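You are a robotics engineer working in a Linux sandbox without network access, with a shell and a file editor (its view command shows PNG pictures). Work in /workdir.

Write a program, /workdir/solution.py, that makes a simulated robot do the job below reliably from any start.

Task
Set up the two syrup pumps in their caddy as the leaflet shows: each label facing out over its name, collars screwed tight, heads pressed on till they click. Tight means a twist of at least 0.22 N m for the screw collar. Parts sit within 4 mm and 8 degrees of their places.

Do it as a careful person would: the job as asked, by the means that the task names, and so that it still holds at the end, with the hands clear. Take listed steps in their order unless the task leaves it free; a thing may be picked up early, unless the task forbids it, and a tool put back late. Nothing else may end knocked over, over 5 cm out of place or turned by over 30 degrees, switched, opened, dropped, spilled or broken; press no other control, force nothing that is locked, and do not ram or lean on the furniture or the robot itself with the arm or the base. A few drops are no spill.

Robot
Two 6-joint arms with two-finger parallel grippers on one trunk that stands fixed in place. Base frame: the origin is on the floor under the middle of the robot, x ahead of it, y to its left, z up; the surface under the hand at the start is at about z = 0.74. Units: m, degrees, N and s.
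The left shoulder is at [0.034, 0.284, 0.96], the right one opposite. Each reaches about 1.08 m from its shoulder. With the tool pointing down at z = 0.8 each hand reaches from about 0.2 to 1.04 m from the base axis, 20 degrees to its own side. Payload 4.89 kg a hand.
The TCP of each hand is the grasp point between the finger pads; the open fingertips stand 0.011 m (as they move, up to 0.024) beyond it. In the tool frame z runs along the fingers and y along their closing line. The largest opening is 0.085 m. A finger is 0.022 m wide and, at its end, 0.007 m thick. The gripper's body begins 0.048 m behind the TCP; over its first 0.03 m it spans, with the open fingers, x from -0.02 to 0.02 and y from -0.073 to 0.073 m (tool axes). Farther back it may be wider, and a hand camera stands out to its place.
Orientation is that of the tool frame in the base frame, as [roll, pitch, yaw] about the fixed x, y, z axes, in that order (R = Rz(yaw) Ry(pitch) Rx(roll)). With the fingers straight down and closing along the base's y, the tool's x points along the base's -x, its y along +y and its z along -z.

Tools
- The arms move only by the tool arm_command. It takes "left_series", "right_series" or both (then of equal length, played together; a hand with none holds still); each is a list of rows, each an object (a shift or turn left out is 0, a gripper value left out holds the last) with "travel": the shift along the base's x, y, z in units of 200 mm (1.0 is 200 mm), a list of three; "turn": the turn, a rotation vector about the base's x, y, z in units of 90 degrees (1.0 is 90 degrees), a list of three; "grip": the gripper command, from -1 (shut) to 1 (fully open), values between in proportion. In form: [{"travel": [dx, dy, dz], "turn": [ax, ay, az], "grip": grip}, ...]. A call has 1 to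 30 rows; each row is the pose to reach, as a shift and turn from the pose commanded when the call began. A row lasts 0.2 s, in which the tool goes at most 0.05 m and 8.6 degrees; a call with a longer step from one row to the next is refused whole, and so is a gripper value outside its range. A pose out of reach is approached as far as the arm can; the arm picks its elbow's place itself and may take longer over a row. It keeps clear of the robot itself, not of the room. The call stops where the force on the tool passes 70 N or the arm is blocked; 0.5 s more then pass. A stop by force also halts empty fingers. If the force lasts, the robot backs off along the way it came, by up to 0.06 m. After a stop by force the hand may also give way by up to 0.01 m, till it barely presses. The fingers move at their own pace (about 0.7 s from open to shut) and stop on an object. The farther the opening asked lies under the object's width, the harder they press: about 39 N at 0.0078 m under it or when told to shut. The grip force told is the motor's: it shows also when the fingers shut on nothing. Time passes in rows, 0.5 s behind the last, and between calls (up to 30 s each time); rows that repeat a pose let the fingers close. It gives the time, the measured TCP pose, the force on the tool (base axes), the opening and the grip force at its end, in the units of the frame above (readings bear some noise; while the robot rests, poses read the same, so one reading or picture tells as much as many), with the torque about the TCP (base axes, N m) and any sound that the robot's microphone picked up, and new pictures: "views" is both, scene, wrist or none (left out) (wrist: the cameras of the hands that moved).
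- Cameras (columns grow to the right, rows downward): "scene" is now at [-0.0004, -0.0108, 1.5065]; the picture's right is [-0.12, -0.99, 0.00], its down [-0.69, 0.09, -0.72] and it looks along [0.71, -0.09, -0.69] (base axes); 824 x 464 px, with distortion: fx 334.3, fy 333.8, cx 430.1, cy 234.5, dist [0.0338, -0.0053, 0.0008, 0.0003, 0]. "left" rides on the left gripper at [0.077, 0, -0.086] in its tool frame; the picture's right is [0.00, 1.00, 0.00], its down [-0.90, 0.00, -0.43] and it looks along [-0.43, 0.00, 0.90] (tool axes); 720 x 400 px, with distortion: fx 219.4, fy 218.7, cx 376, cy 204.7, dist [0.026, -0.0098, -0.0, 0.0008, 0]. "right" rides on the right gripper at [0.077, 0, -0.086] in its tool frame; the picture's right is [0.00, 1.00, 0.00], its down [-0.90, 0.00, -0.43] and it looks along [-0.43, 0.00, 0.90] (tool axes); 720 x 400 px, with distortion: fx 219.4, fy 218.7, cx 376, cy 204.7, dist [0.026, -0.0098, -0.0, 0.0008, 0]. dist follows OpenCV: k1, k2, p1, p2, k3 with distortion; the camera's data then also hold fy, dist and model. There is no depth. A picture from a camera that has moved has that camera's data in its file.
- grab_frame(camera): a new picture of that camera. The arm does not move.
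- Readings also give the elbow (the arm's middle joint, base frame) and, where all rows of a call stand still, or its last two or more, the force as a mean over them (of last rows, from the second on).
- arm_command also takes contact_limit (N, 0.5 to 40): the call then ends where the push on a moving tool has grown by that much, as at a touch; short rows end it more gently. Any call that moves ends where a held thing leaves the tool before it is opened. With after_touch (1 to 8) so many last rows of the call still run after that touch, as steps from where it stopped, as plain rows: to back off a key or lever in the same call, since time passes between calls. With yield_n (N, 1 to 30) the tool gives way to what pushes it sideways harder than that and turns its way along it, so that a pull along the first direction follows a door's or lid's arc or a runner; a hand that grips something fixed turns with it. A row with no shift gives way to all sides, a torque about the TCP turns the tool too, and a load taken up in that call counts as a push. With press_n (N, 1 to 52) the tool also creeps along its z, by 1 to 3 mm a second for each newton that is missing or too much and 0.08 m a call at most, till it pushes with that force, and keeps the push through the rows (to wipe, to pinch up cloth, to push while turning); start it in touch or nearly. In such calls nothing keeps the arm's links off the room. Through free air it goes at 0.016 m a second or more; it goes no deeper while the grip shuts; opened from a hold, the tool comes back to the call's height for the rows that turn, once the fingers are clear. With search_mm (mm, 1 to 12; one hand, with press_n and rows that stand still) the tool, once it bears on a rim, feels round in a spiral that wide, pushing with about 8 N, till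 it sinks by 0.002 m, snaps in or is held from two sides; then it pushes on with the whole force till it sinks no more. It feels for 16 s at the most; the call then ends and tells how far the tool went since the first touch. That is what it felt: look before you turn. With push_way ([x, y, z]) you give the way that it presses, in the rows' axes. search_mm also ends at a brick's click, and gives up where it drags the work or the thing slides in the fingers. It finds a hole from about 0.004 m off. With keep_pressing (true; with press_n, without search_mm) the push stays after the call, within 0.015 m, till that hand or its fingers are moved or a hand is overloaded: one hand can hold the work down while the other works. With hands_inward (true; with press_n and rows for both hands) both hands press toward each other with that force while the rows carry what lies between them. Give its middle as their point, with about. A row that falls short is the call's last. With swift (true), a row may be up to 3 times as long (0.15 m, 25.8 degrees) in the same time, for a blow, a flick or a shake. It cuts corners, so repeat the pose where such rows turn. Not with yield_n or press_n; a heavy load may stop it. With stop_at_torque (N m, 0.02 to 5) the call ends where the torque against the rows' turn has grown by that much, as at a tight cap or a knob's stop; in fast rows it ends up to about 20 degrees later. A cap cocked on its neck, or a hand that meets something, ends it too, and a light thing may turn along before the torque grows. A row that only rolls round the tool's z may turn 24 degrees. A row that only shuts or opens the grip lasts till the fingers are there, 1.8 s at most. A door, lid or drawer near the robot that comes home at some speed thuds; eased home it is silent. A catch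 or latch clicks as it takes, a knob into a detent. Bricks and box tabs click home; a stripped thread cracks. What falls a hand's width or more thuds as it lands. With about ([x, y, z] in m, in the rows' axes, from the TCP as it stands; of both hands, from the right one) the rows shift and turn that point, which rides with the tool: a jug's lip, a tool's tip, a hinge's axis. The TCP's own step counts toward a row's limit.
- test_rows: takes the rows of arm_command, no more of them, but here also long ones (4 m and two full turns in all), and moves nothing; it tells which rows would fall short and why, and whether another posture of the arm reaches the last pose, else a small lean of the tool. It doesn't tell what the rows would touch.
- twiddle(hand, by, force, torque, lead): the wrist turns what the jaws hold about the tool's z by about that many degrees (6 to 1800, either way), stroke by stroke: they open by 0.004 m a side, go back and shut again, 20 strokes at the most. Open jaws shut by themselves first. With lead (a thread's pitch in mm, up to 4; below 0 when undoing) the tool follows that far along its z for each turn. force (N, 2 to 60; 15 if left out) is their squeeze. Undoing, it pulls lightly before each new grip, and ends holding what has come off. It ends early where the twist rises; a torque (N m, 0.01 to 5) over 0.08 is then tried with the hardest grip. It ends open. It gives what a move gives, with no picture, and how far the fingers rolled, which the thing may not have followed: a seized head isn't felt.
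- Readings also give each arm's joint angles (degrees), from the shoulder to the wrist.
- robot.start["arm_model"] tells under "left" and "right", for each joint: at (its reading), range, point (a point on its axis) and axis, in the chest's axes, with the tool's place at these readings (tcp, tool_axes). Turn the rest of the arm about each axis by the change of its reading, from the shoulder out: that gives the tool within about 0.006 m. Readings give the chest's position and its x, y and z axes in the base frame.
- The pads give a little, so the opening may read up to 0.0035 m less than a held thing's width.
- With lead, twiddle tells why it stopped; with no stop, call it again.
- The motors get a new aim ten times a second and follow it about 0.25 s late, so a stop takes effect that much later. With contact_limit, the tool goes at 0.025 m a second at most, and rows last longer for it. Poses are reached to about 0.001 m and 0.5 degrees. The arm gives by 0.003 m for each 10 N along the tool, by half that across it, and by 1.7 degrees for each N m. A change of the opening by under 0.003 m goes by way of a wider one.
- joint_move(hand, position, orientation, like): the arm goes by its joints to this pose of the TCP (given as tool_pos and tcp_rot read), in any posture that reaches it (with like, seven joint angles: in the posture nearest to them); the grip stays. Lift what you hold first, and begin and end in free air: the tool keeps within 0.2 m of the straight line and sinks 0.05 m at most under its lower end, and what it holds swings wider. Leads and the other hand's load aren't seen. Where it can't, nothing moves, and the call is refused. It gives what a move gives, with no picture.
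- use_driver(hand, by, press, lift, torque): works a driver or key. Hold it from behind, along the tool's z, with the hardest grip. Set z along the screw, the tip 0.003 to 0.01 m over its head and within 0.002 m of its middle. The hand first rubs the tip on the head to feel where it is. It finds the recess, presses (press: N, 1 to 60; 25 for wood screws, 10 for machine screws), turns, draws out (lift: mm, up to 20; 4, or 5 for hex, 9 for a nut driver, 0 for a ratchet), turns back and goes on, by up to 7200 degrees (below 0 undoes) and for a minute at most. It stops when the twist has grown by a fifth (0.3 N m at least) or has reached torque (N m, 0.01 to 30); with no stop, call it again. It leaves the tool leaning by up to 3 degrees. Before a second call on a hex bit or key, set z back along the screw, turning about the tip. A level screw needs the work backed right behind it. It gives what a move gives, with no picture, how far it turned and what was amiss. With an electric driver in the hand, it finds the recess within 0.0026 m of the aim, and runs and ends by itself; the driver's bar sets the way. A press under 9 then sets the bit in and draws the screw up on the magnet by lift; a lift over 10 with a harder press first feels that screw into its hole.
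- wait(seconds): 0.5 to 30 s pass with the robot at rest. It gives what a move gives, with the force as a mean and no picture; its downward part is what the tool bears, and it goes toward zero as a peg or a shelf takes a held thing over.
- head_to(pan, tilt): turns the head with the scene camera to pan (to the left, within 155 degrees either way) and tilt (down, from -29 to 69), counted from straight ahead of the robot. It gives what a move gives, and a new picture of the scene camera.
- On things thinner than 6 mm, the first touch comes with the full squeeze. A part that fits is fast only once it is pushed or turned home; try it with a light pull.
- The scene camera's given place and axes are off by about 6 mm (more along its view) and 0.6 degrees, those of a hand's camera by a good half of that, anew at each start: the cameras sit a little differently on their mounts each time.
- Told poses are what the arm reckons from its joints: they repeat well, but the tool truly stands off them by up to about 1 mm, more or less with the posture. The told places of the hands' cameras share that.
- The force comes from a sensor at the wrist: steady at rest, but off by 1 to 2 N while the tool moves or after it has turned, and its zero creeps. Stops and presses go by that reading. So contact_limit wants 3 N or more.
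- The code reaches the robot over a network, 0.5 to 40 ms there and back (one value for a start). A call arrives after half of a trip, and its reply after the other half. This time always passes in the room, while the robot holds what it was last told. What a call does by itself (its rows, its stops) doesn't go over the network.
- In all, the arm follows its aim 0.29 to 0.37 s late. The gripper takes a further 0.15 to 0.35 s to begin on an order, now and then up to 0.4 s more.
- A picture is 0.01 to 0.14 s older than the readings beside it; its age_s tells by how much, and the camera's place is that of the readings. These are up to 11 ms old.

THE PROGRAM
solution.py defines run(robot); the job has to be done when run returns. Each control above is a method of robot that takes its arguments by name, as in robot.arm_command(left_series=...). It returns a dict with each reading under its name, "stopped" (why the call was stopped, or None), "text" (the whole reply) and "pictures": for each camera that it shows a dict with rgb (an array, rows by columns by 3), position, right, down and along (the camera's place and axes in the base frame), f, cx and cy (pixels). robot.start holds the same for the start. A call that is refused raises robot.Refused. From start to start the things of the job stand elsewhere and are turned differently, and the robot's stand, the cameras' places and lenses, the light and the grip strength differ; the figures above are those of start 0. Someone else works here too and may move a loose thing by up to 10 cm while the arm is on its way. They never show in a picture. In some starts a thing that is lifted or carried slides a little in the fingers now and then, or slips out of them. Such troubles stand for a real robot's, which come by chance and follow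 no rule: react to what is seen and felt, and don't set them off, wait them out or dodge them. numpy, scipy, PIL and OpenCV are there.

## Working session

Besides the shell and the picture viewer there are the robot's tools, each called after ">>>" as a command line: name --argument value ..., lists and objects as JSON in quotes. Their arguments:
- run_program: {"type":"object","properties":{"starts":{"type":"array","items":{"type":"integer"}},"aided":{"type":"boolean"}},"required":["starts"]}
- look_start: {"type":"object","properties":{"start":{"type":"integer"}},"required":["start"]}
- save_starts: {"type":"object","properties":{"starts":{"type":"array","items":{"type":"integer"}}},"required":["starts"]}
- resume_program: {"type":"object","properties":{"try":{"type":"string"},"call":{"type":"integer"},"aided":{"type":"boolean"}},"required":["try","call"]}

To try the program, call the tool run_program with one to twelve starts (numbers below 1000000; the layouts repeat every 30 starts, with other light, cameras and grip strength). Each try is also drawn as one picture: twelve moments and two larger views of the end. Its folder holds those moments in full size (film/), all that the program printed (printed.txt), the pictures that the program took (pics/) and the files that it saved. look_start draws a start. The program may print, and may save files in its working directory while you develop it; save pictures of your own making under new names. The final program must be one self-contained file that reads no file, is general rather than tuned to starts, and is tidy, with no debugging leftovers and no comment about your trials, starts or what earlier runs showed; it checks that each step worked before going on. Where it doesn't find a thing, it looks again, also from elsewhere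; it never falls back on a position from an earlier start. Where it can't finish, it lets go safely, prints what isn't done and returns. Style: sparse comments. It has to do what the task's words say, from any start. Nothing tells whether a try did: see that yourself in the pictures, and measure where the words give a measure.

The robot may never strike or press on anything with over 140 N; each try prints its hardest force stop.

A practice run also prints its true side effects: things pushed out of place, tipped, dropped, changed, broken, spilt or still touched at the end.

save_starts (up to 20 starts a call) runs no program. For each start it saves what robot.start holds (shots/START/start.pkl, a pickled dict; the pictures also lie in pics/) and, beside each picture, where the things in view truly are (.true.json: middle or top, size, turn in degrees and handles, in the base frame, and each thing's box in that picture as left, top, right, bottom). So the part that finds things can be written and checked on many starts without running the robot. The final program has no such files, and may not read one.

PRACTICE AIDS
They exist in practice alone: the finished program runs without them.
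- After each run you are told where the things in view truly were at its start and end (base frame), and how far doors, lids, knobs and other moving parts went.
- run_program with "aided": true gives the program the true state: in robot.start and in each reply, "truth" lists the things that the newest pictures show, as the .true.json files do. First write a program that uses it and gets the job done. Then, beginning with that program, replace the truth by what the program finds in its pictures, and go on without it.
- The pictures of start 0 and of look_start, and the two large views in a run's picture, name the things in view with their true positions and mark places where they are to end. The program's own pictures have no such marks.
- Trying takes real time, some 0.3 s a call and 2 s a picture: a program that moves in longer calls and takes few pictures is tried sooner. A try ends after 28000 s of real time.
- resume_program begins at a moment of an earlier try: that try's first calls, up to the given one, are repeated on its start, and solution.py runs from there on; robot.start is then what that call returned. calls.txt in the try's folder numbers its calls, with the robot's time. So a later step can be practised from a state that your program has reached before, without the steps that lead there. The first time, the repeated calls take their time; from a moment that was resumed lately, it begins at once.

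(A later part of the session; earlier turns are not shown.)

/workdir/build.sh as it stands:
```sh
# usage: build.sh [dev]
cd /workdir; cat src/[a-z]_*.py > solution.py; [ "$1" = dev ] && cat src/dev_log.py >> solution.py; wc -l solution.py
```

View /tmp/a.png

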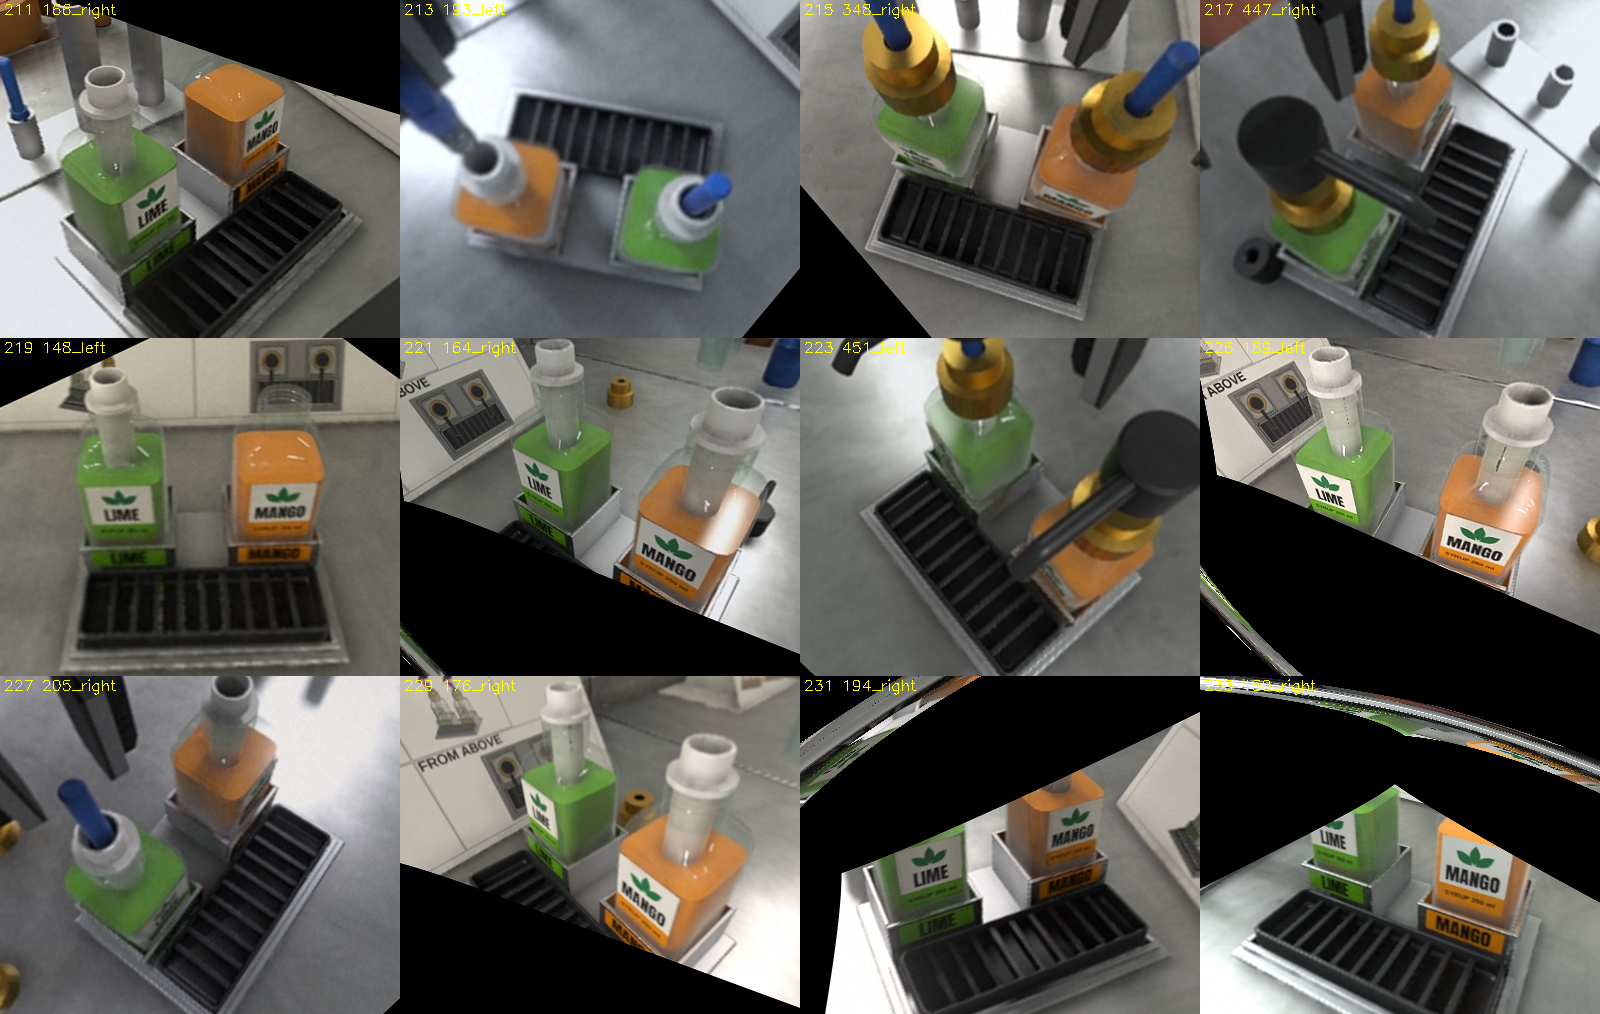

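>>> run_program --starts '[230,232,235,236,237,239,240,248,250,252,258,268]'

```text
start 230: the program ran to its end; ended at 988 s after 437 calls; force stops 0; side effects: none; picture: runs/026_start230/film.png
truly, at the start (base frame, m): syrup caddy middle [0.784, 0.016, 0.762], turned 172.0 degrees; drip catcher middle [0.61, 0.02, 0.748], turned -87.0 degrees; lime syrup bottle middle [0.619, -0.223, 0.806], turned 3.0 degrees; pump barrel middle [0.665, 0.296, 0.75], turned 96.0 degrees; pump plunger middle [0.714, 0.24, 0.792], turned -90.0 degrees; mango syrup bottle middle [0.908, -0.129, 0.806], turned 124.0 degrees; pump barrel middle [0.583, 0.176, 0.753], turned 133.0 degrees; pump plunger middle [0.652, 0.24, 0.792], turned -90.0 degrees; screw collar middle [0.663, 0.144, 0.756], turned 142.0 degrees; pump head middle [0.553, -0.134, 0.752], turned 153.0 degrees; screw collar middle [0.816, -0.226, 0.756], turned -84.0 degrees; pump head middle [0.679, -0.121, 0.752], turned -58.0 degrees; drying stand middle [0.745, 0.24, 0.803], turned -90.0 degrees; coffee press middle [0.605, -0.425, 0.757], turned -90.0 degrees; red tape gun middle [0.724, 0.469, 0.769], turned 10.0 degrees; blue brewing cup middle [0.72, -0.425, 0.77], turned -90.0 degrees
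truly, at the end (base frame, m): syrup caddy middle [0.785, 0.016, 0.762], turned 172.0 degrees; drip catcher middle [0.789, 0.046, 0.756], turned -9.0 degrees; lime syrup bottle middle [0.83, -0.022, 0.814], turned 166.0 degrees; pump barrel middle [0.83, -0.022, 0.829], turned -2.0 degrees; pump plunger middle [0.73, -0.008, 0.886], turned 165.0 degrees; mango syrup bottle middle [0.73, -0.008, 0.814], turned 167.0 degrees; pump barrel middle [0.731, -0.008, 0.829], turned 38.0 degrees; pump plunger middle [0.83, -0.022, 0.886], turned -93.0 degrees; screw collar middle [0.83, -0.022, 0.883], turned 131.0 degrees; pump head middle [0.834, 0.001, 0.933], turned 170.0 degrees; screw collar middle [0.73, -0.008, 0.883], turned 139.0 degrees; pump head middle [0.733, 0.015, 0.931], turned 174.0 degrees; red filter lid middle [0.61, -0.52, 0.753], turned -90.0 degrees; gold filter saucer middle [0.625, -0.629, 0.751], turned -82.0 degrees; brown carton right bottom flap middle [0.61, 0.67, 0.744], turned to -0.0 degrees (shut 90.0, open 0.0); brown carton back bottom flap middle [0.606, 0.7, 0.751], turned to 0.0 degrees (shut 90.0, open 0.0)
truly, parts that move: brown carton right bottom flap turns from 90 (shut) to 0 (open) degrees: -0 at the start, -0 to -0 on the way, -0 at the end; brown carton back bottom flap turns from 90 (shut) to 0 (open) degrees: 0 at the start, 0 to 0 on the way, 0 at the end; brown carton right wall turns from 90 (shut) to 0 (open) degrees: 2 at the start, 2 to 2 on the way, 2 at the end; brown carton right top flap turns from 90 (shut) to 0 (open) degrees: -0 at the start, -0 to -0 on the way, -0 at the end
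the barrel does not show where it should be
the plunger slipped out of the fingers
the collar slipped out of the fingers

start 232: the program ran to its end; ended at 714 s after 328 calls; force stops 0; side effects: none; picture: runs/026_start232/film.png
truly, at the start (base frame, m): syrup caddy middle [0.819, -0.074, 0.762], turned -46.0 degrees; drip catcher middle [0.561, 0.006, 0.748], turned -108.0 degrees; lime syrup bottle middle [0.814, -0.27, 0.806], turned -71.0 degrees; pump barrel middle [0.678, 0.055, 0.75], turned -79.0 degrees; pump plunger middle [0.676, 0.146, 0.792], turned -91.0 degrees; mango syrup bottle middle [0.927, -0.363, 0.806], turned -40.0 degrees; pump barrel middle [0.746, 0.237, 0.75], turned -72.0 degrees; pump plunger middle [0.614, 0.148, 0.792], turned -91.0 degrees; screw collar middle [0.559, -0.204, 0.756], turned -75.0 degrees; pump head middle [0.649, -0.235, 0.752], turned 16.0 degrees; screw collar middle [0.745, -0.342, 0.756], turned 90.0 degrees; pump head middle [0.657, -0.36, 0.752], turned 116.0 degrees; red tape gun middle [0.724, 0.369, 0.769], turned 10.0 degrees; drying stand middle [0.707, 0.146, 0.803], turned -91.0 degrees; blue brewing cup middle [0.72, -0.525, 0.77], turned -90.0 degrees; brown carton right wall middle [0.7, 0.57, 0.744], turned to 2.0 degrees (shut 90.0, open 0.0)
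truly, at the end (base frame, m): syrup caddy middle [0.819, -0.074, 0.762], turned -46.0 degrees; drip catcher middle [0.798, -0.095, 0.756], turned -46.0 degrees; lime syrup bottle middle [0.807, -0.016, 0.814], turned -51.0 degrees; pump barrel middle [0.807, -0.017, 0.829], turned -25.0 degrees; mango syrup bottle middle [0.876, -0.089, 0.814], turned -52.0 degrees; pump barrel middle [0.876, -0.088, 0.829], turned 110.0 degrees; pump plunger middle [0.807, -0.017, 0.886], turned -99.0 degrees; screw collar middle [0.807, -0.016, 0.883], turned -93.0 degrees; pump head middle [0.789, -0.032, 0.933], turned -49.0 degrees; screw collar middle [0.876, -0.089, 0.883], turned 68.0 degrees; pump head middle [0.859, -0.104, 0.932], turned -49.0 degrees; brown carton back bottom flap middle [0.606, 0.6, 0.751], turned to 0.0 degrees (shut 90.0, open 0.0); coffee press middle [0.605, -0.525, 0.757], turned -90.0 degrees; red filter lid middle [0.61, -0.62, 0.753], turned -90.0 degrees; brown carton right bottom flap middle [0.61, 0.57, 0.744], turned to -0.0 degrees (shut 90.0, open 0.0); gold filter saucer middle [0.625, -0.729, 0.751], turned -82.0 degrees
truly, parts that move: brown carton right wall turns from 90 (shut) to 0 (open) degrees: 2 at the start, 2 to 2 on the way, 2 at the end; brown carton back bottom flap turns from 90 (shut) to 0 (open) degrees: 0 at the start, 0 to 0 on the way, 0 at the end; brown carton right bottom flap turns from 90 (shut) to 0 (open) degrees: -0 at the start, -0 to -0 on the way, -0 at the end; brown carton front bottom flap turns from 90 (shut) to 0 (open) degrees: 0 at the start, 0 to 0 on the way, 0 at the end; brown carton back top flap turns from 90 (shut) to 0 (open) degrees: 0 at the start, 0 to 0 on the way, 0 at the end; brown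 carton right top flap turns from 90 (shut) to 0 (open) degrees: -0 at the start, -0 to -0 on the way, -0 at the end

start 235: the program ran to its end; ended at 693 s after 324 calls; force stops 0; side effects: none; picture: runs/026_start235/film.png
truly, at the start (base frame, m): syrup caddy middle [0.718, -0.05, 0.762], turned -91.0 degrees; drip catcher middle [0.549, -0.083, 0.748], turned -172.0 degrees; lime syrup bottle middle [0.655, -0.272, 0.806], turned -63.0 degrees; pump barrel middle [0.875, 0.136, 0.75], turned 7.0 degrees; pump plunger middle [0.637, 0.147, 0.792], turned -77.0 degrees; mango syrup bottle middle [0.851, -0.063, 0.806], turned -106.0 degrees; pump barrel middle [0.669, 0.214, 0.75], turned -91.0 degrees; pump plunger middle [0.577, 0.133, 0.792], turned -77.0 degrees; screw collar middle [0.594, -0.178, 0.756], turned 87.0 degrees; pump head middle [0.561, -0.329, 0.752], turned -21.0 degrees; screw collar middle [0.847, -0.214, 0.756], turned -14.0 degrees; pump head middle [0.776, -0.333, 0.752], turned 62.0 degrees; blue brewing cup middle [0.67, -0.475, 0.77], turned -90.0 degrees; coffee glass middle [0.79, -0.475, 0.783], turned -90.0 degrees; coffee press middle [0.555, -0.475, 0.757], turned -90.0 degrees; coffee glass middle [0.785, -0.565, 0.783], turned -90.0 degrees
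truly, at the end (base frame, m): syrup caddy middle [0.718, -0.05, 0.762], turned -91.0 degrees; drip catcher middle [0.689, -0.05, 0.756], turned -91.0 degrees; lime syrup bottle middle [0.75, -0.001, 0.814], turned -96.0 degrees; pump barrel middle [0.749, -0.1, 0.829], turned 31.0 degrees; pump plunger middle [0.749, -0.1, 0.886], turned -86.0 degrees; mango syrup bottle middle [0.749, -0.101, 0.814], turned -96.0 degrees; pump barrel middle [0.75, 0.0, 0.829], turned -155.0 degrees; pump plunger middle [0.75, 0.0, 0.886], turned -82.0 degrees; screw collar middle [0.749, -0.101, 0.883], turned 68.0 degrees; pump head middle [0.727, 0.002, 0.932], turned -94.0 degrees; screw collar middle [0.75, -0.001, 0.883], turned -28.0 degrees; pump head middle [0.725, -0.099, 0.932], turned -93.0 degrees; red filter lid middle [0.56, -0.57, 0.753], turned -90.0 degrees; brown carton back bottom flap middle [0.556, 0.65, 0.751], turned to 0.0 degrees (shut 90.0, open 0.0); brown carton right bottom flap middle [0.56, 0.62, 0.744], turned to -0.0 degrees (shut 90.0, open 0.0); coffee press middle [0.555, -0.475, 0.757], turned -90.0 degrees
truly, parts that move: brown carton back bottom flap turns from 90 (shut) to 0 (open) degrees: 0 at the start, 0 to 0 on the way, 0 at the end; brown carton right bottom flap turns from 90 (shut) to 0 (open) degrees: -0 at the start, -0 to -0 on the way, -0 at the end; brown carton back wall turns from 90 (shut) to 0 (open) degrees: 178 at the start, 178 to 178 on the way, 178 at the end

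start 236: the program ran to its end; ended at 712 s after 334 calls; force stops 0; side effects: none; picture: runs/026_start236/film.png
truly, at the start (base frame, m): syrup caddy middle [0.823, -0.063, 0.762], turned 51.0 degrees; drip catcher middle [0.626, 0.037, 0.748], turned -106.0 degrees; lime syrup bottle middle [0.792, -0.385, 0.806], turned 150.0 degrees; pump barrel middle [0.86, 0.268, 0.75], turned 119.0 degrees; pump plunger middle [0.738, 0.188, 0.792], turned -84.0 degrees; mango syrup bottle middle [0.947, -0.271, 0.806], turned 179.0 degrees; pump barrel middle [0.668, 0.253, 0.75], turned -50.0 degrees; pump plunger middle [0.676, 0.181, 0.792], turned -84.0 degrees; screw collar middle [0.723, 0.099, 0.756], turned 161.0 degrees; pump head middle [0.702, -0.248, 0.752], turned 147.0 degrees; screw collar middle [0.689, -0.331, 0.756], turned -143.0 degrees; pump head middle [0.611, -0.309, 0.752], turned -16.0 degrees; drying stand middle [0.768, 0.191, 0.803], turned -84.0 degrees; coffee press middle [0.655, -0.475, 0.757], turned -90.0 degrees; blue brewing cup middle [0.77, -0.475, 0.77], turned -90.0 degrees; red tape gun middle [0.774, 0.419, 0.769], turned 10.0 degrees
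truly, at the end (base frame, m): syrup caddy middle [0.823, -0.063, 0.762], turned 51.0 degrees; drip catcher middle [0.846, -0.082, 0.756], turned -129.0 degrees; lime syrup bottle middle [0.767, -0.082, 0.814], turned 45.0 degrees; pump barrel middle [0.831, -0.005, 0.829], turned -28.0 degrees; mango syrup bottle middle [0.83, -0.005, 0.814], turned 45.0 degrees; pump barrel middle [0.768, -0.082, 0.829], turned 26.0 degrees; pump plunger middle [0.768, -0.082, 0.886], turned -86.0 degrees; screw collar middle [0.767, -0.082, 0.883], turned 148.0 degrees; pump head middle [0.848, -0.02, 0.932], turned 48.0 degrees; screw collar middle [0.83, -0.005, 0.883], turned -150.0 degrees; pump head middle [0.785, -0.097, 0.933], turned 48.0 degrees; red filter lid middle [0.66, -0.57, 0.753], turned -90.0 degrees; brown carton back bottom flap middle [0.656, 0.65, 0.751], turned to 0.0 degrees (shut 90.0, open 0.0); brown carton right bottom flap middle [0.66, 0.62, 0.744], turned to -0.0 degrees (shut 90.0, open 0.0); coffee press middle [0.655, -0.475, 0.757], turned -90.0 degrees; gold filter saucer middle [0.675, -0.679, 0.751], turned -82.0 degrees
truly, parts that move: brown carton back bottom flap turns from 90 (shut) to 0 (open) degrees: 0 at the start, 0 to 0 on the way, 0 at the end; brown carton right bottom flap turns from 90 (shut) to 0 (open) degrees: -0 at the start, -0 to -0 on the way, -0 at the end; brown carton back top flap turns from 90 (shut) to 0 (open) degrees: 0 at the start, 0 to 0 on the way, 0 at the end; brown carton right wall turns from 90 (shut) to 0 (open) degrees: 2 at the start, 2 to 2 on the way, 2 at the end; brown carton right top flap turns from 90 (shut) to 0 (open) degrees: -0 at the start, -0 to -0 on the way, -0 at the end
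the collar does not show where it should be

start 237: the program ran to its end; ended at 793 s after 350 calls; force stops 0; side effects: none; picture: runs/026_start237/film.png
truly, at the start (base frame, m): syrup caddy middle [0.77, -0.007, 0.762], turned -80.0 degrees; drip catcher middle [0.695, -0.297, 0.748], turned 168.0 degrees; lime syrup bottle middle [0.832, -0.314, 0.806], turned -59.0 degrees; pump barrel middle [0.906, 0.045, 0.75], turned -8.0 degrees; pump plunger middle [0.751, 0.218, 0.792], turned -89.0 degrees; mango syrup bottle middle [0.824, -0.175, 0.806], turned 75.0 degrees; pump barrel middle [0.669, 0.312, 0.75], turned 125.0 degrees; pump plunger middle [0.689, 0.217, 0.792], turned -89.0 degrees; screw collar middle [0.681, -0.183, 0.756], turned 115.0 degrees; pump head middle [0.582, -0.202, 0.752], turned 61.0 degrees; screw collar middle [0.908, -0.076, 0.756], turned -90.0 degrees; pump head middle [0.909, -0.161, 0.752], turned -176.0 degrees; coffee press middle [0.605, -0.475, 0.757], turned -90.0 degrees; blue brewing cup middle [0.72, -0.475, 0.77], turned -90.0 degrees; red tape gun middle [0.724, 0.419, 0.769], turned 10.0 degrees; coffee glass middle [0.84, -0.475, 0.783], turned -90.0 degrees
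truly, at the end (base frame, m): syrup caddy middle [0.77, -0.007, 0.762], turned -80.0 degrees; drip catcher middle [0.741, -0.013, 0.756], turned 100.0 degrees; lime syrup bottle middle [0.791, 0.047, 0.814], turned -85.0 degrees; pump barrel middle [0.791, 0.047, 0.829], turned 18.0 degrees; pump plunger middle [0.81, -0.052, 0.886], turned -102.0 degrees; mango syrup bottle middle [0.809, -0.051, 0.814], turned -85.0 degrees; pump barrel middle [0.81, -0.052, 0.829], turned 99.0 degrees; pump plunger middle [0.791, 0.047, 0.886], turned -101.0 degrees; screw collar middle [0.791, 0.047, 0.883], turned 96.0 degrees; pump head middle [0.768, 0.044, 0.932], turned -82.0 degrees; screw collar middle [0.809, -0.051, 0.883], turned -113.0 degrees; pump head middle [0.787, -0.055, 0.932], turned -82.0 degrees; red filter lid middle [0.61, -0.57, 0.753], turned -90.0 degrees; brown carton back bottom flap middle [0.606, 0.65, 0.751], turned to 0.0 degrees (shut 90.0, open 0.0); brown carton right bottom flap middle [0.61, 0.62, 0.744], turned to -0.0 degrees (shut 90.0, open 0.0); coffee press middle [0.605, -0.475, 0.757], turned -90.0 degrees
truly, parts that move: brown carton back bottom flap turns from 90 (shut) to 0 (open) degrees: 0 at the start, 0 to 0 on the way, 0 at the end; brown carton right bottom flap turns from 90 (shut) to 0 (open) degrees: -0 at the start, -0 to -0 on the way, -0 at the end; brown carton back top flap turns from 90 (shut) to 0 (open) degrees: 0 at the start, 0 to 0 on the way, 0 at the end; brown carton right top flap turns from 90 (shut) to 0 (open) degrees: -0 at the start, -0 to -0 on the way, -0 at the end; brown carton right wall turns from 90 (shut) to 0 (open) degrees: 2 at the start, 2 to 2 on the way, 2 at the end

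start 239: the program ran to its end; ended at 1096 s after 598 calls; force stops 0; side effects: none; picture: runs/026_start239/film.png
truly, at the start (base frame, m): syrup caddy middle [0.876, -0.044, 0.762], turned -37.0 degrees; drip catcher middle [0.664, -0.121, 0.748], turned -61.0 degrees; lime syrup bottle middle [0.892, -0.275, 0.806], turned -51.0 degrees; pump barrel middle [0.864, 0.258, 0.75], turned 90.0 degrees; pump plunger middle [0.793, 0.129, 0.792], turned -85.0 degrees; mango syrup bottle middle [0.998, -0.347, 0.806], turned 22.0 degrees; pump barrel middle [0.757, 0.194, 0.75], turned -99.0 degrees; pump plunger middle [0.731, 0.123, 0.792], turned -85.0 degrees; screw collar middle [0.673, 0.024, 0.756], turned 3.0 degrees; pump head middle [0.748, -0.254, 0.752], turned 93.0 degrees; screw collar middle [0.8, -0.356, 0.756], turned -53.0 degrees; pump head middle [0.642, -0.273, 0.752], turned -8.0 degrees; red tape gun middle [0.774, 0.369, 0.769], turned 10.0 degrees; drying stand middle [0.824, 0.132, 0.803], turned -85.0 degrees
truly, at the end (base frame, m): syrup caddy middle [0.838, -0.058, 0.762], turned -58.0 degrees; drip catcher middle [0.812, -0.074, 0.756], turned -59.0 degrees; lime syrup bottle middle [0.838, 0.001, 0.814], turned -64.0 degrees; pump barrel middle [0.89, -0.084, 0.829], turned 69.0 degrees; pump plunger middle [0.89, -0.084, 0.886], turned -92.0 degrees; mango syrup bottle middle [0.89, -0.084, 0.814], turned -64.0 degrees; pump barrel middle [0.837, 0.001, 0.829], turned 173.0 degrees; pump plunger middle [0.837, 0.002, 0.886], turned -92.0 degrees; screw collar middle [0.89, -0.084, 0.883], turned -11.0 degrees; pump head middle [0.869, -0.095, 0.932], turned -61.0 degrees; screw collar middle [0.838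, 0.001, 0.883], turned -72.0 degrees; pump head middle [0.817, -0.009, 0.932], turned -62.0 degrees; brown carton back bottom flap middle [0.656, 0.6, 0.751], turned to 0.0 degrees (shut 90.0, open 0.0); coffee press middle [0.655, -0.525, 0.757], turned -90.0 degrees; brown carton right bottom flap middle [0.66, 0.57, 0.744], turned to -0.0 degrees (shut 90.0, open 0.0); red filter lid middle [0.66, -0.62, 0.753], turned -90.0 degrees
truly, parts that move: brown carton back bottom flap turns from 90 (shut) to 0 (open) degrees: 0 at the start, 0 to 0 on the way, 0 at the end; brown carton right bottom flap turns from 90 (shut) to 0 (open) degrees: -0 at the start, -0 to -0 on the way, -0 at the end; brown carton right wall turns from 90 (shut) to 0 (open) degrees: 2 at the start, 2 to 2 on the way, 2 at the end; brown carton back top flap turns from 90 (shut) to 0 (open) degrees: 0 at the start, 0 to 0 on the way, 0 at the end; brown carton back wall turns from 90 (shut) to 0 (open) degrees: 178 at the start, 178 to 178 on the way, 178 at the end; brown carton right top flap turns from 90 (shut) to 0 (open) degrees: -0 at the start, -0 to -0 on the way, -0 at the end

start 240: the program ran to its end; ended at 905 s after 398 calls; force stops 0; side effects: none; picture: runs/026_start240/film.png
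truly, at the start (base frame, m): syrup caddy middle [0.853, -0.049, 0.762], turned -78.0 degrees; drip catcher middle [0.734, -0.336, 0.748], turned -3.0 degrees; lime syrup bottle middle [0.992, -0.167, 0.806], turned 23.0 degrees; pump barrel middle [0.809, 0.098, 0.753], turned -25.0 degrees; pump plunger middle [0.732, 0.15, 0.792], turned -78.0 degrees; mango syrup bottle middle [0.739, -0.437, 0.806], turned -13.0 degrees; pump barrel middle [0.645, -0.098, 0.75], turned -153.0 degrees; pump plunger middle [0.672, 0.136, 0.792], turned -78.0 degrees; screw collar middle [0.979, -0.342, 0.756], turned -91.0 degrees; pump head middle [0.672, -0.001, 0.752], turned 107.0 degrees; screw collar middle [0.791, -0.194, 0.756], turned 99.0 degrees; pump head middle [0.85, -0.258, 0.752], turned 175.0 degrees; drying stand middle [0.763, 0.156, 0.803], turned -78.0 degrees; red tape gun middle [0.824, 0.369, 0.769], turned 10.0 degrees; coffee press middle [0.705, -0.525, 0.757], turned -90.0 degrees
truly, at the end (base frame, m): syrup caddy middle [0.857, -0.062, 0.762], turned -77.0 degrees; drip catcher middle [0.828, -0.07, 0.756], turned -76.0 degrees; lime syrup bottle middle [0.875, -0.006, 0.814], turned -82.0 degrees; pump barrel middle [0.899, -0.104, 0.829], turned -131.0 degrees; pump plunger middle [0.898, -0.104, 0.886], turned -70.0 degrees; mango syrup bottle middle [0.898, -0.104, 0.814], turned -82.0 degrees; pump barrel middle [0.875, -0.006, 0.829], turned 134.0 degrees; pump plunger middle [0.875, -0.006, 0.886], turned -70.0 degrees; screw collar middle [0.898, -0.104, 0.883], turned -110.0 degrees; pump head middle [0.875, -0.109, 0.93], turned -79.0 degrees; screw collar middle [0.875, -0.006, 0.883], turned 83.0 degrees; pump head middle [0.852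, -0.01, 0.933], turned -79.0 degrees
truly, parts that move: brown carton right bottom flap turns from 90 (shut) to 0 (open) degrees: -0 at the start, -0 to -0 on the way, -0 at the end; brown carton back bottom flap turns from 90 (shut) to 0 (open) degrees: 0 at the start, 0 to 0 on the way, 0 at the end; brown carton right top flap turns from 90 (shut) to 0 (open) degrees: -0 at the start, -0 to -0 on the way, -0 at the end; brown carton right wall turns from 90 (shut) to 0 (open) degrees: 2 at the start, 2 to 2 on the way, 2 at the end
the caddy is not where it was
the barrel slipped out of the fingers
stopped in row 1 (right hand): the held thing left the tool; the commanded pose is now the measured one
the plunger slipped out of the fingers

start 248: the program ran to its end; ended at 896 s after 402 calls; force stops 0; side effects: none; picture: runs/026_start248/film.png
truly, at the start (base frame, m): syrup caddy middle [0.863, 0.071, 0.762], turned 1.0 degrees; drip catcher middle [0.651, 0.139, 0.748], turned -3.0 degrees; lime syrup bottle middle [0.713, -0.088, 0.806], turned 9.0 degrees; pump barrel middle [0.608, 0.263, 0.75], turned 171.0 degrees; pump plunger middle [0.77, 0.289, 0.792], turned -90.0 degrees; mango syrup bottle middle [0.889, -0.232, 0.806], turned 58.0 degrees; pump barrel middle [0.856, 0.404, 0.75], turned -63.0 degrees; pump plunger middle [0.708, 0.289, 0.792], turned -90.0 degrees; screw collar middle [0.715, -0.231, 0.756], turned 162.0 degrees; pump head middle [0.794, -0.204, 0.752], turned 153.0 degrees; screw collar middle [0.627, -0.176, 0.756], turned -54.0 degrees; pump head middle [0.882, -0.132, 0.752], turned -160.0 degrees; drying stand middle [0.801, 0.289, 0.803], turned -90.0 degrees; red tape gun middle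 [0.818, 0.545, 0.769], turned 4.0 degrees; coffee press middle [0.655, -0.375, 0.757], turned -90.0 degrees; blue brewing cup middle [0.77, -0.375, 0.77], turned -90.0 degrees
truly, at the end (base frame, m): syrup caddy middle [0.863, 0.071, 0.762], turned 1.0 degrees; drip catcher middle [0.864, 0.041, 0.756], turned 1.0 degrees; lime syrup bottle middle [0.812, 0.101, 0.814], turned -5.0 degrees; pump barrel middle [0.812, 0.102, 0.829], turned -173.0 degrees; pump plunger middle [0.912, 0.102, 0.886], turned -100.0 degrees; mango syrup bottle middle [0.912, 0.103, 0.814], turned -4.0 degrees; pump barrel middle [0.912, 0.102, 0.829], turned 35.0 degrees; pump plunger middle [0.813, 0.102, 0.886], turned -96.0 degrees; screw collar middle [0.912, 0.103, 0.883], turned 148.0 degrees; pump head middle [0.812, 0.079, 0.932], turned -2.0 degrees; screw collar middle [0.812, 0.101, 0.883], turned -69.0 degrees; pump head middle [0.911, 0.079, 0.932], turned -2.0 degrees; gold filter saucer middle [0.675, -0.579, 0.751], turned -82.0 degrees; red filter lid middle [0.66, -0.47, 0.753], turned -90.0 degrees; blue filter saucer middle [0.669, -0.693, 0.751], turned -75.0 degrees
truly, parts that move: brown carton right bottom flap turns from 90 (shut) to 0 (open) degrees: -0 at the start, -0 to -0 on the way, -0 at the end; brown carton right wall turns from 90 (shut) to 0 (open) degrees: 2 at the start, 2 to 2 on the way, 2 at the end; brown carton right top flap turns from 90 (shut) to 0 (open) degrees: -0 at the start, -0 to -0 on the way, -0 at the end
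the fingers missed the head

start 250: the program ran to its end; ended at 1077 s after 602 calls; force stops 0; side effects: none; picture: runs/026_start250/film.png
truly, at the start (base frame, m): syrup caddy middle [0.82, -0.049, 0.762], turned 29.0 degrees; drip catcher middle [0.613, -0.096, 0.748], turned -116.0 degrees; lime syrup bottle middle [0.7, -0.262, 0.806], turned -20.0 degrees; pump barrel middle [0.925, 0.246, 0.75], turned -27.0 degrees; pump plunger middle [0.69, 0.201, 0.792], turned -84.0 degrees; mango syrup bottle middle [0.932, -0.233, 0.806], turned -161.0 degrees; pump barrel middle [0.592, 0.229, 0.75], turned 162.0 degrees; pump plunger middle [0.628, 0.194, 0.792], turned -84.0 degrees; screw collar middle [0.692, -0.365, 0.756], turned 34.0 degrees; pump head middle [0.578, 0.059, 0.752], turned -162.0 degrees; screw collar middle [0.781, -0.206, 0.756], turned -100.0 degrees; pump head middle [0.594, -0.283, 0.752], turned 103.0 degrees; drying stand middle [0.721, 0.204, 0.803], turned -84.0 degrees; red tape gun middle [0.724, 0.419, 0.769], turned 10.0 degrees; blue brewing cup middle [0.72, -0.475, 0.77], turned -90.0 degrees; coffee press middle [0.605, -0.475, 0.757], turned -90.0 degrees
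truly, at the end (base frame, m): syrup caddy middle [0.821, -0.049, 0.762], turned 29.0 degrees; drip catcher middle [0.836, -0.075, 0.756], turned -151.0 degrees; lime syrup bottle middle [0.762, -0.046, 0.814], turned 24.0 degrees; pump barrel middle [0.762, -0.046, 0.829], turned -27.0 degrees; pump plunger middle [0.85, 0.003, 0.886], turned -95.0 degrees; mango syrup bottle middle [0.849, 0.003, 0.814], turned 24.0 degrees; pump barrel middle [0.849, 0.003, 0.829], turned -25.0 degrees; pump plunger middle [0.761, -0.046, 0.886], turned -100.0 degrees; screw collar middle [0.849, 0.003, 0.883], turned 28.0 degrees; pump head middle [0.86, -0.018, 0.933], turned 27.0 degrees; screw collar middle [0.762, -0.046, 0.883], turned -119.0 degrees; pump head middle [0.772, -0.067, 0.933], turned 26.0 degrees; red filter lid middle [0.61, -0.57, 0.753], turned -90.0 degrees; brown carton back bottom flap middle [0.606, 0.65, 0.751], turned to 0.0 degrees (shut 90.0, open 0.0); brown carton right bottom flap middle [0.61, 0.62, 0.744], turned to -0.0 degrees (shut 90.0, open 0.0); coffee press middle [0.605, -0.475, 0.757], turned -90.0 degrees
truly, parts that move: brown carton back bottom flap turns from 90 (shut) to 0 (open) degrees: 0 at the start, 0 to 0 on the way, 0 at the end; brown carton right bottom flap turns from 90 (shut) to 0 (open) degrees: -0 at the start, -0 to -0 on the way, -0 at the end; brown carton back top flap turns from 90 (shut) to 0 (open) degrees: 0 at the start, 0 to 0 on the way, 0 at the end; brown carton right wall turns from 90 (shut) to 0 (open) degrees: 2 at the start, 2 to 2 on the way, 2 at the end; brown carton right top flap turns from 90 (shut) to 0 (open) degrees: -0 at the start, -0 to -0 on the way, -0 at the end

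start 252: the program ran to its end; ended at 810 s after 363 calls; force stops 0; side effects: none; picture: runs/026_start252/film.png
truly, at the start (base frame, m): syrup caddy middle [0.765, 0.001, 0.762], turned -89.0 degrees; drip catcher middle [0.581, 0.035, 0.748], turned 89.0 degrees; lime syrup bottle middle [0.857, -0.302, 0.806], turned 172.0 degrees; pump barrel middle [0.863, 0.142, 0.75], turned 107.0 degrees; pump plunger middle [0.7, 0.23, 0.792], turned -96.0 degrees; mango syrup bottle middle [0.671, -0.156, 0.806], turned 171.0 degrees; pump barrel middle [0.918, 0.021, 0.75], turned -34.0 degrees; pump plunger middle [0.639, 0.237, 0.792], turned -96.0 degrees; screw collar middle [0.805, -0.164, 0.756], turned 166.0 degrees; pump head middle [0.918, -0.198, 0.752], turned -137.0 degrees; screw collar middle [0.756, -0.261, 0.756], turned -75.0 degrees; pump head middle [0.61, -0.239, 0.752], turned 57.0 degrees; drying stand middle [0.731, 0.227, 0.803], turned -96.0 degrees; red tape gun middle [0.724, 0.469, 0.769], turned 10.0 degrees; coffee press middle [0.605, -0.425, 0.757], turned -90.0 degrees; blue brewing cup middle [0.72, -0.425, 0.77], turned -90.0 degrees
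truly, at the end (base frame, m): syrup caddy middle [0.765, 0.001, 0.762], turned -89.0 degrees; drip catcher middle [0.735, 0.0, 0.756], turned 90.0 degrees; lime syrup bottle middle [0.796, 0.051, 0.814], turned -95.0 degrees; pump barrel middle [0.795, 0.051, 0.829], turned 51.0 degrees; pump plunger middle [0.795, 0.052, 0.886], turned -103.0 degrees; mango syrup bottle middle [0.797, -0.049, 0.814], turned -95.0 degrees; pump barrel middle [0.797, -0.049, 0.829], turned 37.0 degrees; pump plunger middle [0.797, -0.049, 0.886], turned -105.0 degrees; screw collar middle [0.796, 0.051, 0.883], turned 147.0 degrees; pump head middle [0.773, -0.048, 0.932], turned -92.0 degrees; screw collar middle [0.797, -0.049, 0.883], turned -95.0 degrees; pump head middle [0.772, 0.052, 0.932], turned -92.0 degrees; red filter lid middle [0.61, -0.52, 0.753], turned -90.0 degrees; gold filter saucer middle [0.625, -0.629, 0.751], turned -82.0 degrees; brown carton right bottom flap middle [0.61, 0.67, 0.744], turned to -0.0 degrees (shut 90.0, open 0.0); brown carton back bottom flap middle [0.606, 0.7, 0.751], turned to 0.0 degrees (shut 90.0, open 0.0)
truly, parts that move: brown carton right bottom flap turns from 90 (shut) to 0 (open) degrees: -0 at the start, -0 to -0 on the way, -0 at the end; brown carton back bottom flap turns from 90 (shut) to 0 (open) degrees: 0 at the start, 0 to 0 on the way, 0 at the end

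start 258: the program ran to its end; ended at 990 s after 434 calls; force stops 0; side effects: none; picture: runs/026_start258/film.png
truly, at the start (base frame, m): syrup caddy middle [0.779, -0.131, 0.762], turned -89.0 degrees; drip catcher middle [0.569, 0.001, 0.748], turned 101.0 degrees; lime syrup bottle middle [0.876, -0.378, 0.806], turned -140.0 degrees; pump barrel middle [0.938, -0.125, 0.75], turned -23.0 degrees; pump plunger middle [0.785, 0.135, 0.792], turned -87.0 degrees; mango syrup bottle middle [0.744, -0.32, 0.806], turned 107.0 degrees; pump barrel middle [0.574, -0.137, 0.75], turned -75.0 degrees; pump plunger middle [0.723, 0.132, 0.792], turned -87.0 degrees; screw collar middle [0.736, 0.057, 0.756], turned -91.0 degrees; pump head middle [0.847, -0.281, 0.752], turned 175.0 degrees; screw collar middle [0.641, -0.338, 0.756], turned -93.0 degrees; pump head middle [0.62, -0.216, 0.752], turned -15.0 degrees; coffee press middle [0.605, -0.575, 0.757], turned -90.0 degrees; blue brewing cup middle [0.72, -0.575, 0.77], turned -90.0 degrees; red filter lid middle [0.61, -0.67, 0.753], turned -90.0 degrees; drying stand middle [0.816, 0.136, 0.803], turned -87.0 degrees
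truly, at the end (base frame, m): syrup caddy middle [0.78, -0.131, 0.762], turned -89.0 degrees; drip catcher middle [0.75, -0.131, 0.756], turned 91.0 degrees; lime syrup bottle middle [0.81, -0.081, 0.814], turned -94.0 degrees; pump barrel middle [0.812, -0.181, 0.829], turned -172.0 degrees; pump plunger middle [0.811, -0.181, 0.886], turned -96.0 degrees; mango syrup bottle middle [0.811, -0.181, 0.814], turned -94.0 degrees; pump barrel middle [0.81, -0.081, 0.829], turned 15.0 degrees; pump plunger middle [0.81, -0.08, 0.886], turned -97.0 degrees; screw collar middle [0.81, -0.081, 0.883], turned -110.0 degrees; pump head middle [0.788, -0.18, 0.932], turned -92.0 degrees; screw collar middle [0.811, -0.181, 0.883], turned -107.0 degrees; pump head middle [0.787, -0.079, 0.932], turned -92.0 degrees; brown carton back bottom flap middle [0.606, 0.55, 0.751], turned to 0.0 degrees (shut 90.0, open 0.0); coffee press middle [0.605, -0.575, 0.757], turned -90.0 degrees; brown carton right bottom flap middle [0.61, 0.52, 0.744], turned to -0.0 degrees (shut 90.0, open 0.0); red filter lid middle [0.61, -0.67, 0.753], turned -90.0 degrees
truly, parts that move: brown carton back bottom flap turns from 90 (shut) to 0 (open) degrees: 0 at the start, 0 to 0 on the way, 0 at the end; brown carton right bottom flap turns from 90 (shut) to 0 (open) degrees: -0 at the start, -0 to -0 on the way, -0 at the end; brown carton front bottom flap turns from 90 (shut) to 0 (open) degrees: 0 at the start, 0 to 0 on the way, 0 at the end; brown carton left bottom flap turns from 90 (shut) to 0 (open) degrees: 0 at the start, 0 to 0 on the way, 0 at the end; brown carton right wall turns from 90 (shut) to 0 (open) degrees: 2 at the start, 2 to 2 on the way, 2 at the end; brown carton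 right top flap turns from 90 (shut) to 0 (open) degrees: -0 at the start, -0 to -0 on the way, -0 at the end; brown carton back top flap turns from 90 (shut) to 0 (open) degrees: 0 at the start, 0 to 0 on the way, 0 at the end; brown carton back wall turns from 90 (shut) to 0 (open) degrees: 178 at the start, 178 to 178 on the way, 178 at the end
the catcher slipped out of the fingers
the catcher does not go in
the barrel slipped out of the fingers

start 268: the program ran to its end; ended at 741 s after 350 calls; force stops 0; side effects: none; picture: runs/026_start268/film.png
truly, at the start (base frame, m): syrup caddy middle [0.807, 0.003, 0.762], turned -89.0 degrees; drip catcher middle [0.645, -0.022, 0.748], turned -115.0 degrees; lime syrup bottle middle [0.943, -0.305, 0.806], turned -116.0 degrees; pump barrel middle [0.889, 0.148, 0.75], turned 92.0 degrees; pump plunger middle [0.756, 0.251, 0.792], turned -71.0 degrees; mango syrup bottle middle [0.902, -0.181, 0.806], turned 62.0 degrees; pump barrel middle [0.638, 0.288, 0.75], turned 19.0 degrees; pump plunger middle [0.698, 0.231, 0.792], turned -71.0 degrees; screw collar middle [0.79, -0.213, 0.756], turned -133.0 degrees; pump head middle [0.73, -0.141, 0.752], turned -97.0 degrees; screw collar middle [0.98, -0.025, 0.756], turned 53.0 degrees; pump head middle [0.65, -0.226, 0.752], turned -156.0 degrees; red tape gun middle [0.774, 0.469, 0.769], turned 10.0 degrees; drying stand middle [0.785, 0.262, 0.803], turned -71.0 degrees; brown carton right bottom flap middle [0.66, 0.67, 0.744], turned to -0.0 degrees (shut 90.0, open 0.0); brown carton right wall middle [0.75, 0.67, 0.744], turned to 2.0 degrees (shut 90.0, open 0.0)
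truly, at the end (base frame, m): syrup caddy middle [0.807, 0.003, 0.762], turned -89.0 degrees; drip catcher middle [0.778, 0.003, 0.756], turned -89.0 degrees; lime syrup bottle middle [0.838, 0.053, 0.814], turned -94.0 degrees; pump barrel middle [0.84, -0.047, 0.829], turned 69.0 degrees; pump plunger middle [0.84, -0.047, 0.886], turned -78.0 degrees; mango syrup bottle middle [0.839, -0.047, 0.814], turned -94.0 degrees; pump barrel middle [0.837, 0.053, 0.829], turned 67.0 degrees; pump plunger middle [0.837, 0.053, 0.886], turned -78.0 degrees; screw collar middle [0.838, 0.053, 0.883], turned -151.0 degrees; pump head middle [0.814, 0.054, 0.932], turned -92.0 degrees; screw collar middle [0.839, -0.047, 0.883], turned 39.0 degrees; pump head middle [0.816, -0.046, 0.932], turned -92.0 degrees; red filter lid middle [0.66, -0.52, 0.753], turned -90.0 degrees; gold filter saucer middle [0.675, -0.629, 0.751], turned -82.0 degrees; brown carton right bottom flap middle [0.66, 0.67, 0.744], turned to -0.0 degrees (shut 90.0, open 0.0); brown carton back bottom flap middle [0.656, 0.7, 0.751], turned to 0.0 degrees (shut 90.0, open 0.0)
truly, parts that move: brown carton right bottom flap turns from 90 (shut) to 0 (open) degrees: -0 at the start, -0 to -0 on the way, -0 at the end; brown carton right wall turns from 90 (shut) to 0 (open) degrees: 2 at the start, 2 to 2 on the way, 2 at the end; brown carton back bottom flap turns from 90 (shut) to 0 (open) degrees: 0 at the start, 0 to 0 on the way, 0 at the end; brown carton right top flap turns from 90 (shut) to 0 (open) degrees: -0 at the start, -0 to -0 on the way, -0 at the end
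```

```bash
cd /workdir; for r in 239 250; do awk 'NR>1{printf "%.1f ", $2-p} {p=$2}' runs/026_start$r/calls.txt | cut -d' ' -f170-; echo; echo; done | cut -c1-1800; bash build.sh dev
```

```text
1.0 3.3 1.4 1.6 5.0 0.8 1.0 5.0 3.5 1.4 1.3 0.8 3.3 0.8 1.4 0.8 1.2 2.8 2.0 1.5 5.2 1.2 0.8 1.2 5.0 2.6 1.6 1.2 5.4 1.2 5.4 0.8 1.2 0.9 1.1 2.9 1.4 1.4 2.5 4.6 1.4 2.7 4.2 1.4 3.1 3.8 1.5 3.0 4.2 1.5 2.6 4.6 1.5 3.2 5.0 1.4 2.9 5.0 1.4 2.9 5.4 1.4 2.9 5.0 1.5 2.8 1.5 1.5 2.6 1.2 1.3 1.2 1.3 1.2 1.3 2.1 1.2 1.3 1.2 1.2 1.3 1.2 1.2 1.3 1.2 1.2 1.2 2.3 1.1 1.2 0.8 5.6 1.1 4.0 0.8 1.4 0.9 1.2 2.8 2.1 1.4 4.9 0.8 1.3 5.1 2.5 1.6 2.6 4.0 1.6 3.1 2.3 1.5 2.2 3.1 1.4 2.3 3.3 1.4 2.4 3.2 1.4 2.3 2.7 1.4 2.3 3.6 1.2 2.2 2.6 1.4 4.1 1.2 1.3 1.2 1.2 1.2 1.3 1.2 1.3 1.2 1.2 1.2 1.3 1.2 1.2 1.3 1.2 1.3 1.2 1.2 1.3 1.2 1.2 1.3 2.2 2.1 3.3 1.5 3.2 1.2 1.3 1.2 1.2 1.3 1.2 1.2 1.2 1.3 1.2 1.2 1.3 1.2 1.2 1.3 1.2 1.2 1.3 1.2 1.2 1.2 1.3 1.2 1.5 2.0 2.7 1.5 2.8 1.2 1.3 1.2 1.2 1.3 1.2 1.2 1.3 1.2 1.3 1.2 1.2 1.2 1.3 1.2 1.3 1.2 1.2 1.3 1.2 1.2 1.2 1.3 1.4 2.1 3.8 1.4 2.9 1.2 1.2 1.2 1.3 1.2 1.3 1.2 1.2 1.2 1.3 1.2 1.2 1.3 1.2 1.3 1.2 1.2 1.2 1.3 1.2 1.3 1.2 1.2 1.6 2.1 3.0 1.5 2.2 1.2 1.2 1.3 1.2 1.2 1.3 1.2 1.2 1.3 1.2 1.2 1.3 1.2 1.2 1.2 1.3 1.2 1.3 1.2 1.2 1.2 1.3 1.2 1.4 2.1 3.6 1.4 2.8 1.3 1.2 1.2 1.3 1.2 1.2 1.3 1.2 1.2 1.3 1.2 1.2 1.3 1.2 1.2 1.2 1.3 1.2 1.2 1.3 1.3 1.2 1.3 1.2 2.0 3.1 1.4 2.4 1.3 1.2 1.2 1.3 1.2 1.2 1.3 1.2 1.2 1.3 1.2 1.2 1.3 1.2 1.2 1.2 1.3 1.2 1.2 1.3 1.2 1.2 1.3 1.2 2.0 3.2 1.3 2.4 1.2 2.1 1.3 1.2 1.2 1.3 1.2 1.2 1.3 1.2 1.2 1.2 1.3 1.2 1.2 1.3 1.2 1.2 1.3 1.2 1.2 1.3 1.2 2.5 2.0 2.9 1.5 2.8 1.2 1.3 1.2 1.2 1.3 1.2 1.2 1.3 1.2 1.2 1.3 1.2 1.2 1.3 1.2 1.2 1.3 1.4 1.6 1.3 0.8 2.7 0.8 1.3 0.9 0.9 2.9 2.0 1.4 5.2 0.8 0.9 2.0 2.0 0.8 0.9 0.8 0.8 0.9 0.8 0.8 0.8 0.9 0.8 1.9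 1.2 0.8 4.0 0.8 1.3 0.9 2.5 2.9 2.0 1.4 5.2 1.3 0.8 1.5 2.2 0.9 0.8 0.9 1.0 0.8 0.9 0.8 0.8 1.9 1.2 0.8 4.4 


1.0 3.2 1.4 1.6 4.0 0.8 1.0 5.0 3.3 1.3 1.1 0.8 3.4 0.7 1.4 0.8 1.0 2.8 2.0 1.4 4.7 0.8 1.1 5.0 2.3 1.4 2.2 5.4 1.4 2.8 6.7 1.6 2.8 4.6 1.4 2.6 5.8 1.2 2.8 5.8 1.3 2.8 5.8 1.4 2.8 4.2 1.4 2.8 7.1 1.4 3.0 1.2 1.2 1.2 1.2 1.2 1.2 1.1 1.2 1.2 1.2 1.2 1.2 1.2 1.2 1.2 1.2 1.1 1.2 1.2 1.2 1.2 1.2 1.2 1.3 2.0 6.0 1.4 2.8 1.2 1.1 1.2 1.2 1.2 1.2 1.2 1.2 1.2 1.1 1.2 1.2 1.2 1.2 1.2 1.2 1.2 1.4 1.4 1.2 0.7 5.5 1.4 0.8 1.3 0.8 0.9 2.8 2.0 1.5 3.0 0.8 1.0 5.0 2.4 1.8 2.6 4.5 1.6 2.4 2.7 1.4 2.2 4.1 1.2 2.4 3.9 1.4 2.2 3.0 1.4 2.2 3.3 1.5 3.0 1.2 1.2 1.2 1.2 1.2 1.1 1.2 1.2 1.2 1.2 1.2 1.2 1.2 1.2 1.2 1.1 1.2 1.2 1.2 1.2 1.2 1.2 1.2 1.4 2.0 3.9 1.4 2.4 1.2 1.2 1.1 1.2 1.2 1.2 1.2 1.2 1.2 1.2 1.2 1.2 1.1 1.2 1.2 1.2 1.2 1.2 1.2 1.2 1.2 1.2 1.2 1.9 2.0 2.6 1.4 2.6 1.2 1.2 1.2 1.2 1.2 1.1 1.2 1.2 1.2 1.2 1.2 1.2 1.2 1.1 1.3 1.1 1.2 1.2 1.2 1.2 1.2 1.2 1.2 1.1 2.0 2.8 1.2 2.9 1.2 1.2 1.2 1.2 1.2 1.2 1.1 1.2 1.2 1.2 1.2 1.2 1.2 1.2 1.1 1.2 1.2 1.2 1.2 1.2 1.2 1.2 1.2 1.4 1.8 2.4 1.4 2.2 1.2 1.1 1.2 1.2 1.2 1.2 1.2 1.2 1.2 1.2 1.1 1.2 1.2 1.2 1.2 1.2 1.2 1.2 1.2 1.2 1.1 1.2 1.2 1.4 2.0 4.5 1.4 3.4 1.2 1.2 1.2 1.2 1.2 1.1 1.2 1.2 1.2 1.2 1.2 1.2 1.2 1.1 1.2 1.2 1.2 1.2 1.2 1.2 1.2 1.1 1.2 1.4 2.0 4.6 1.4 3.1 1.2 1.2 1.2 1.2 1.2 1.2 1.2 1.2 1.1 1.2 1.2 1.2 1.2 1.2 1.2 1.2 1.2 1.1 1.2 1.2 1.2 1.2 1.2 1.2 2.0 4.1 1.4 2.6 1.2 1.2 1.2 1.2 1.2 1.2 1.1 1.2 1.2 1.2 1.2 1.2 1.2 1.2 1.2 1.1 1.2 1.2 1.2 1.2 1.2 1.2 1.2 1.2 2.0 1.7 1.3 1.9 1.1 1.2 1.2 1.2 1.2 1.2 1.2 1.1 1.2 1.2 1.2 1.2 1.2 1.2 1.2 1.2 1.1 1.2 1.2 1.4 1.4 1.2 0.8 5.7 2.2 0.8 1.3 0.8 1.1 2.8 1.6 1.4 5.2 4.6 0.8 1.1 2.3 0.8 0.8 0.8 0.8 0.8 0.8 0.8 1.8 1.1 0.8 4.9 3.7 0.8 2.4 0.8 1.4 2.8 1.4 1.4 5.2 1.4 0.7 1.5 2.1 0.8 0.8 0.8 0.8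 0.8 0.8 0.8 0.8 0.8 1.8 1.2 0.8 4.5 


2081 solution.py
```

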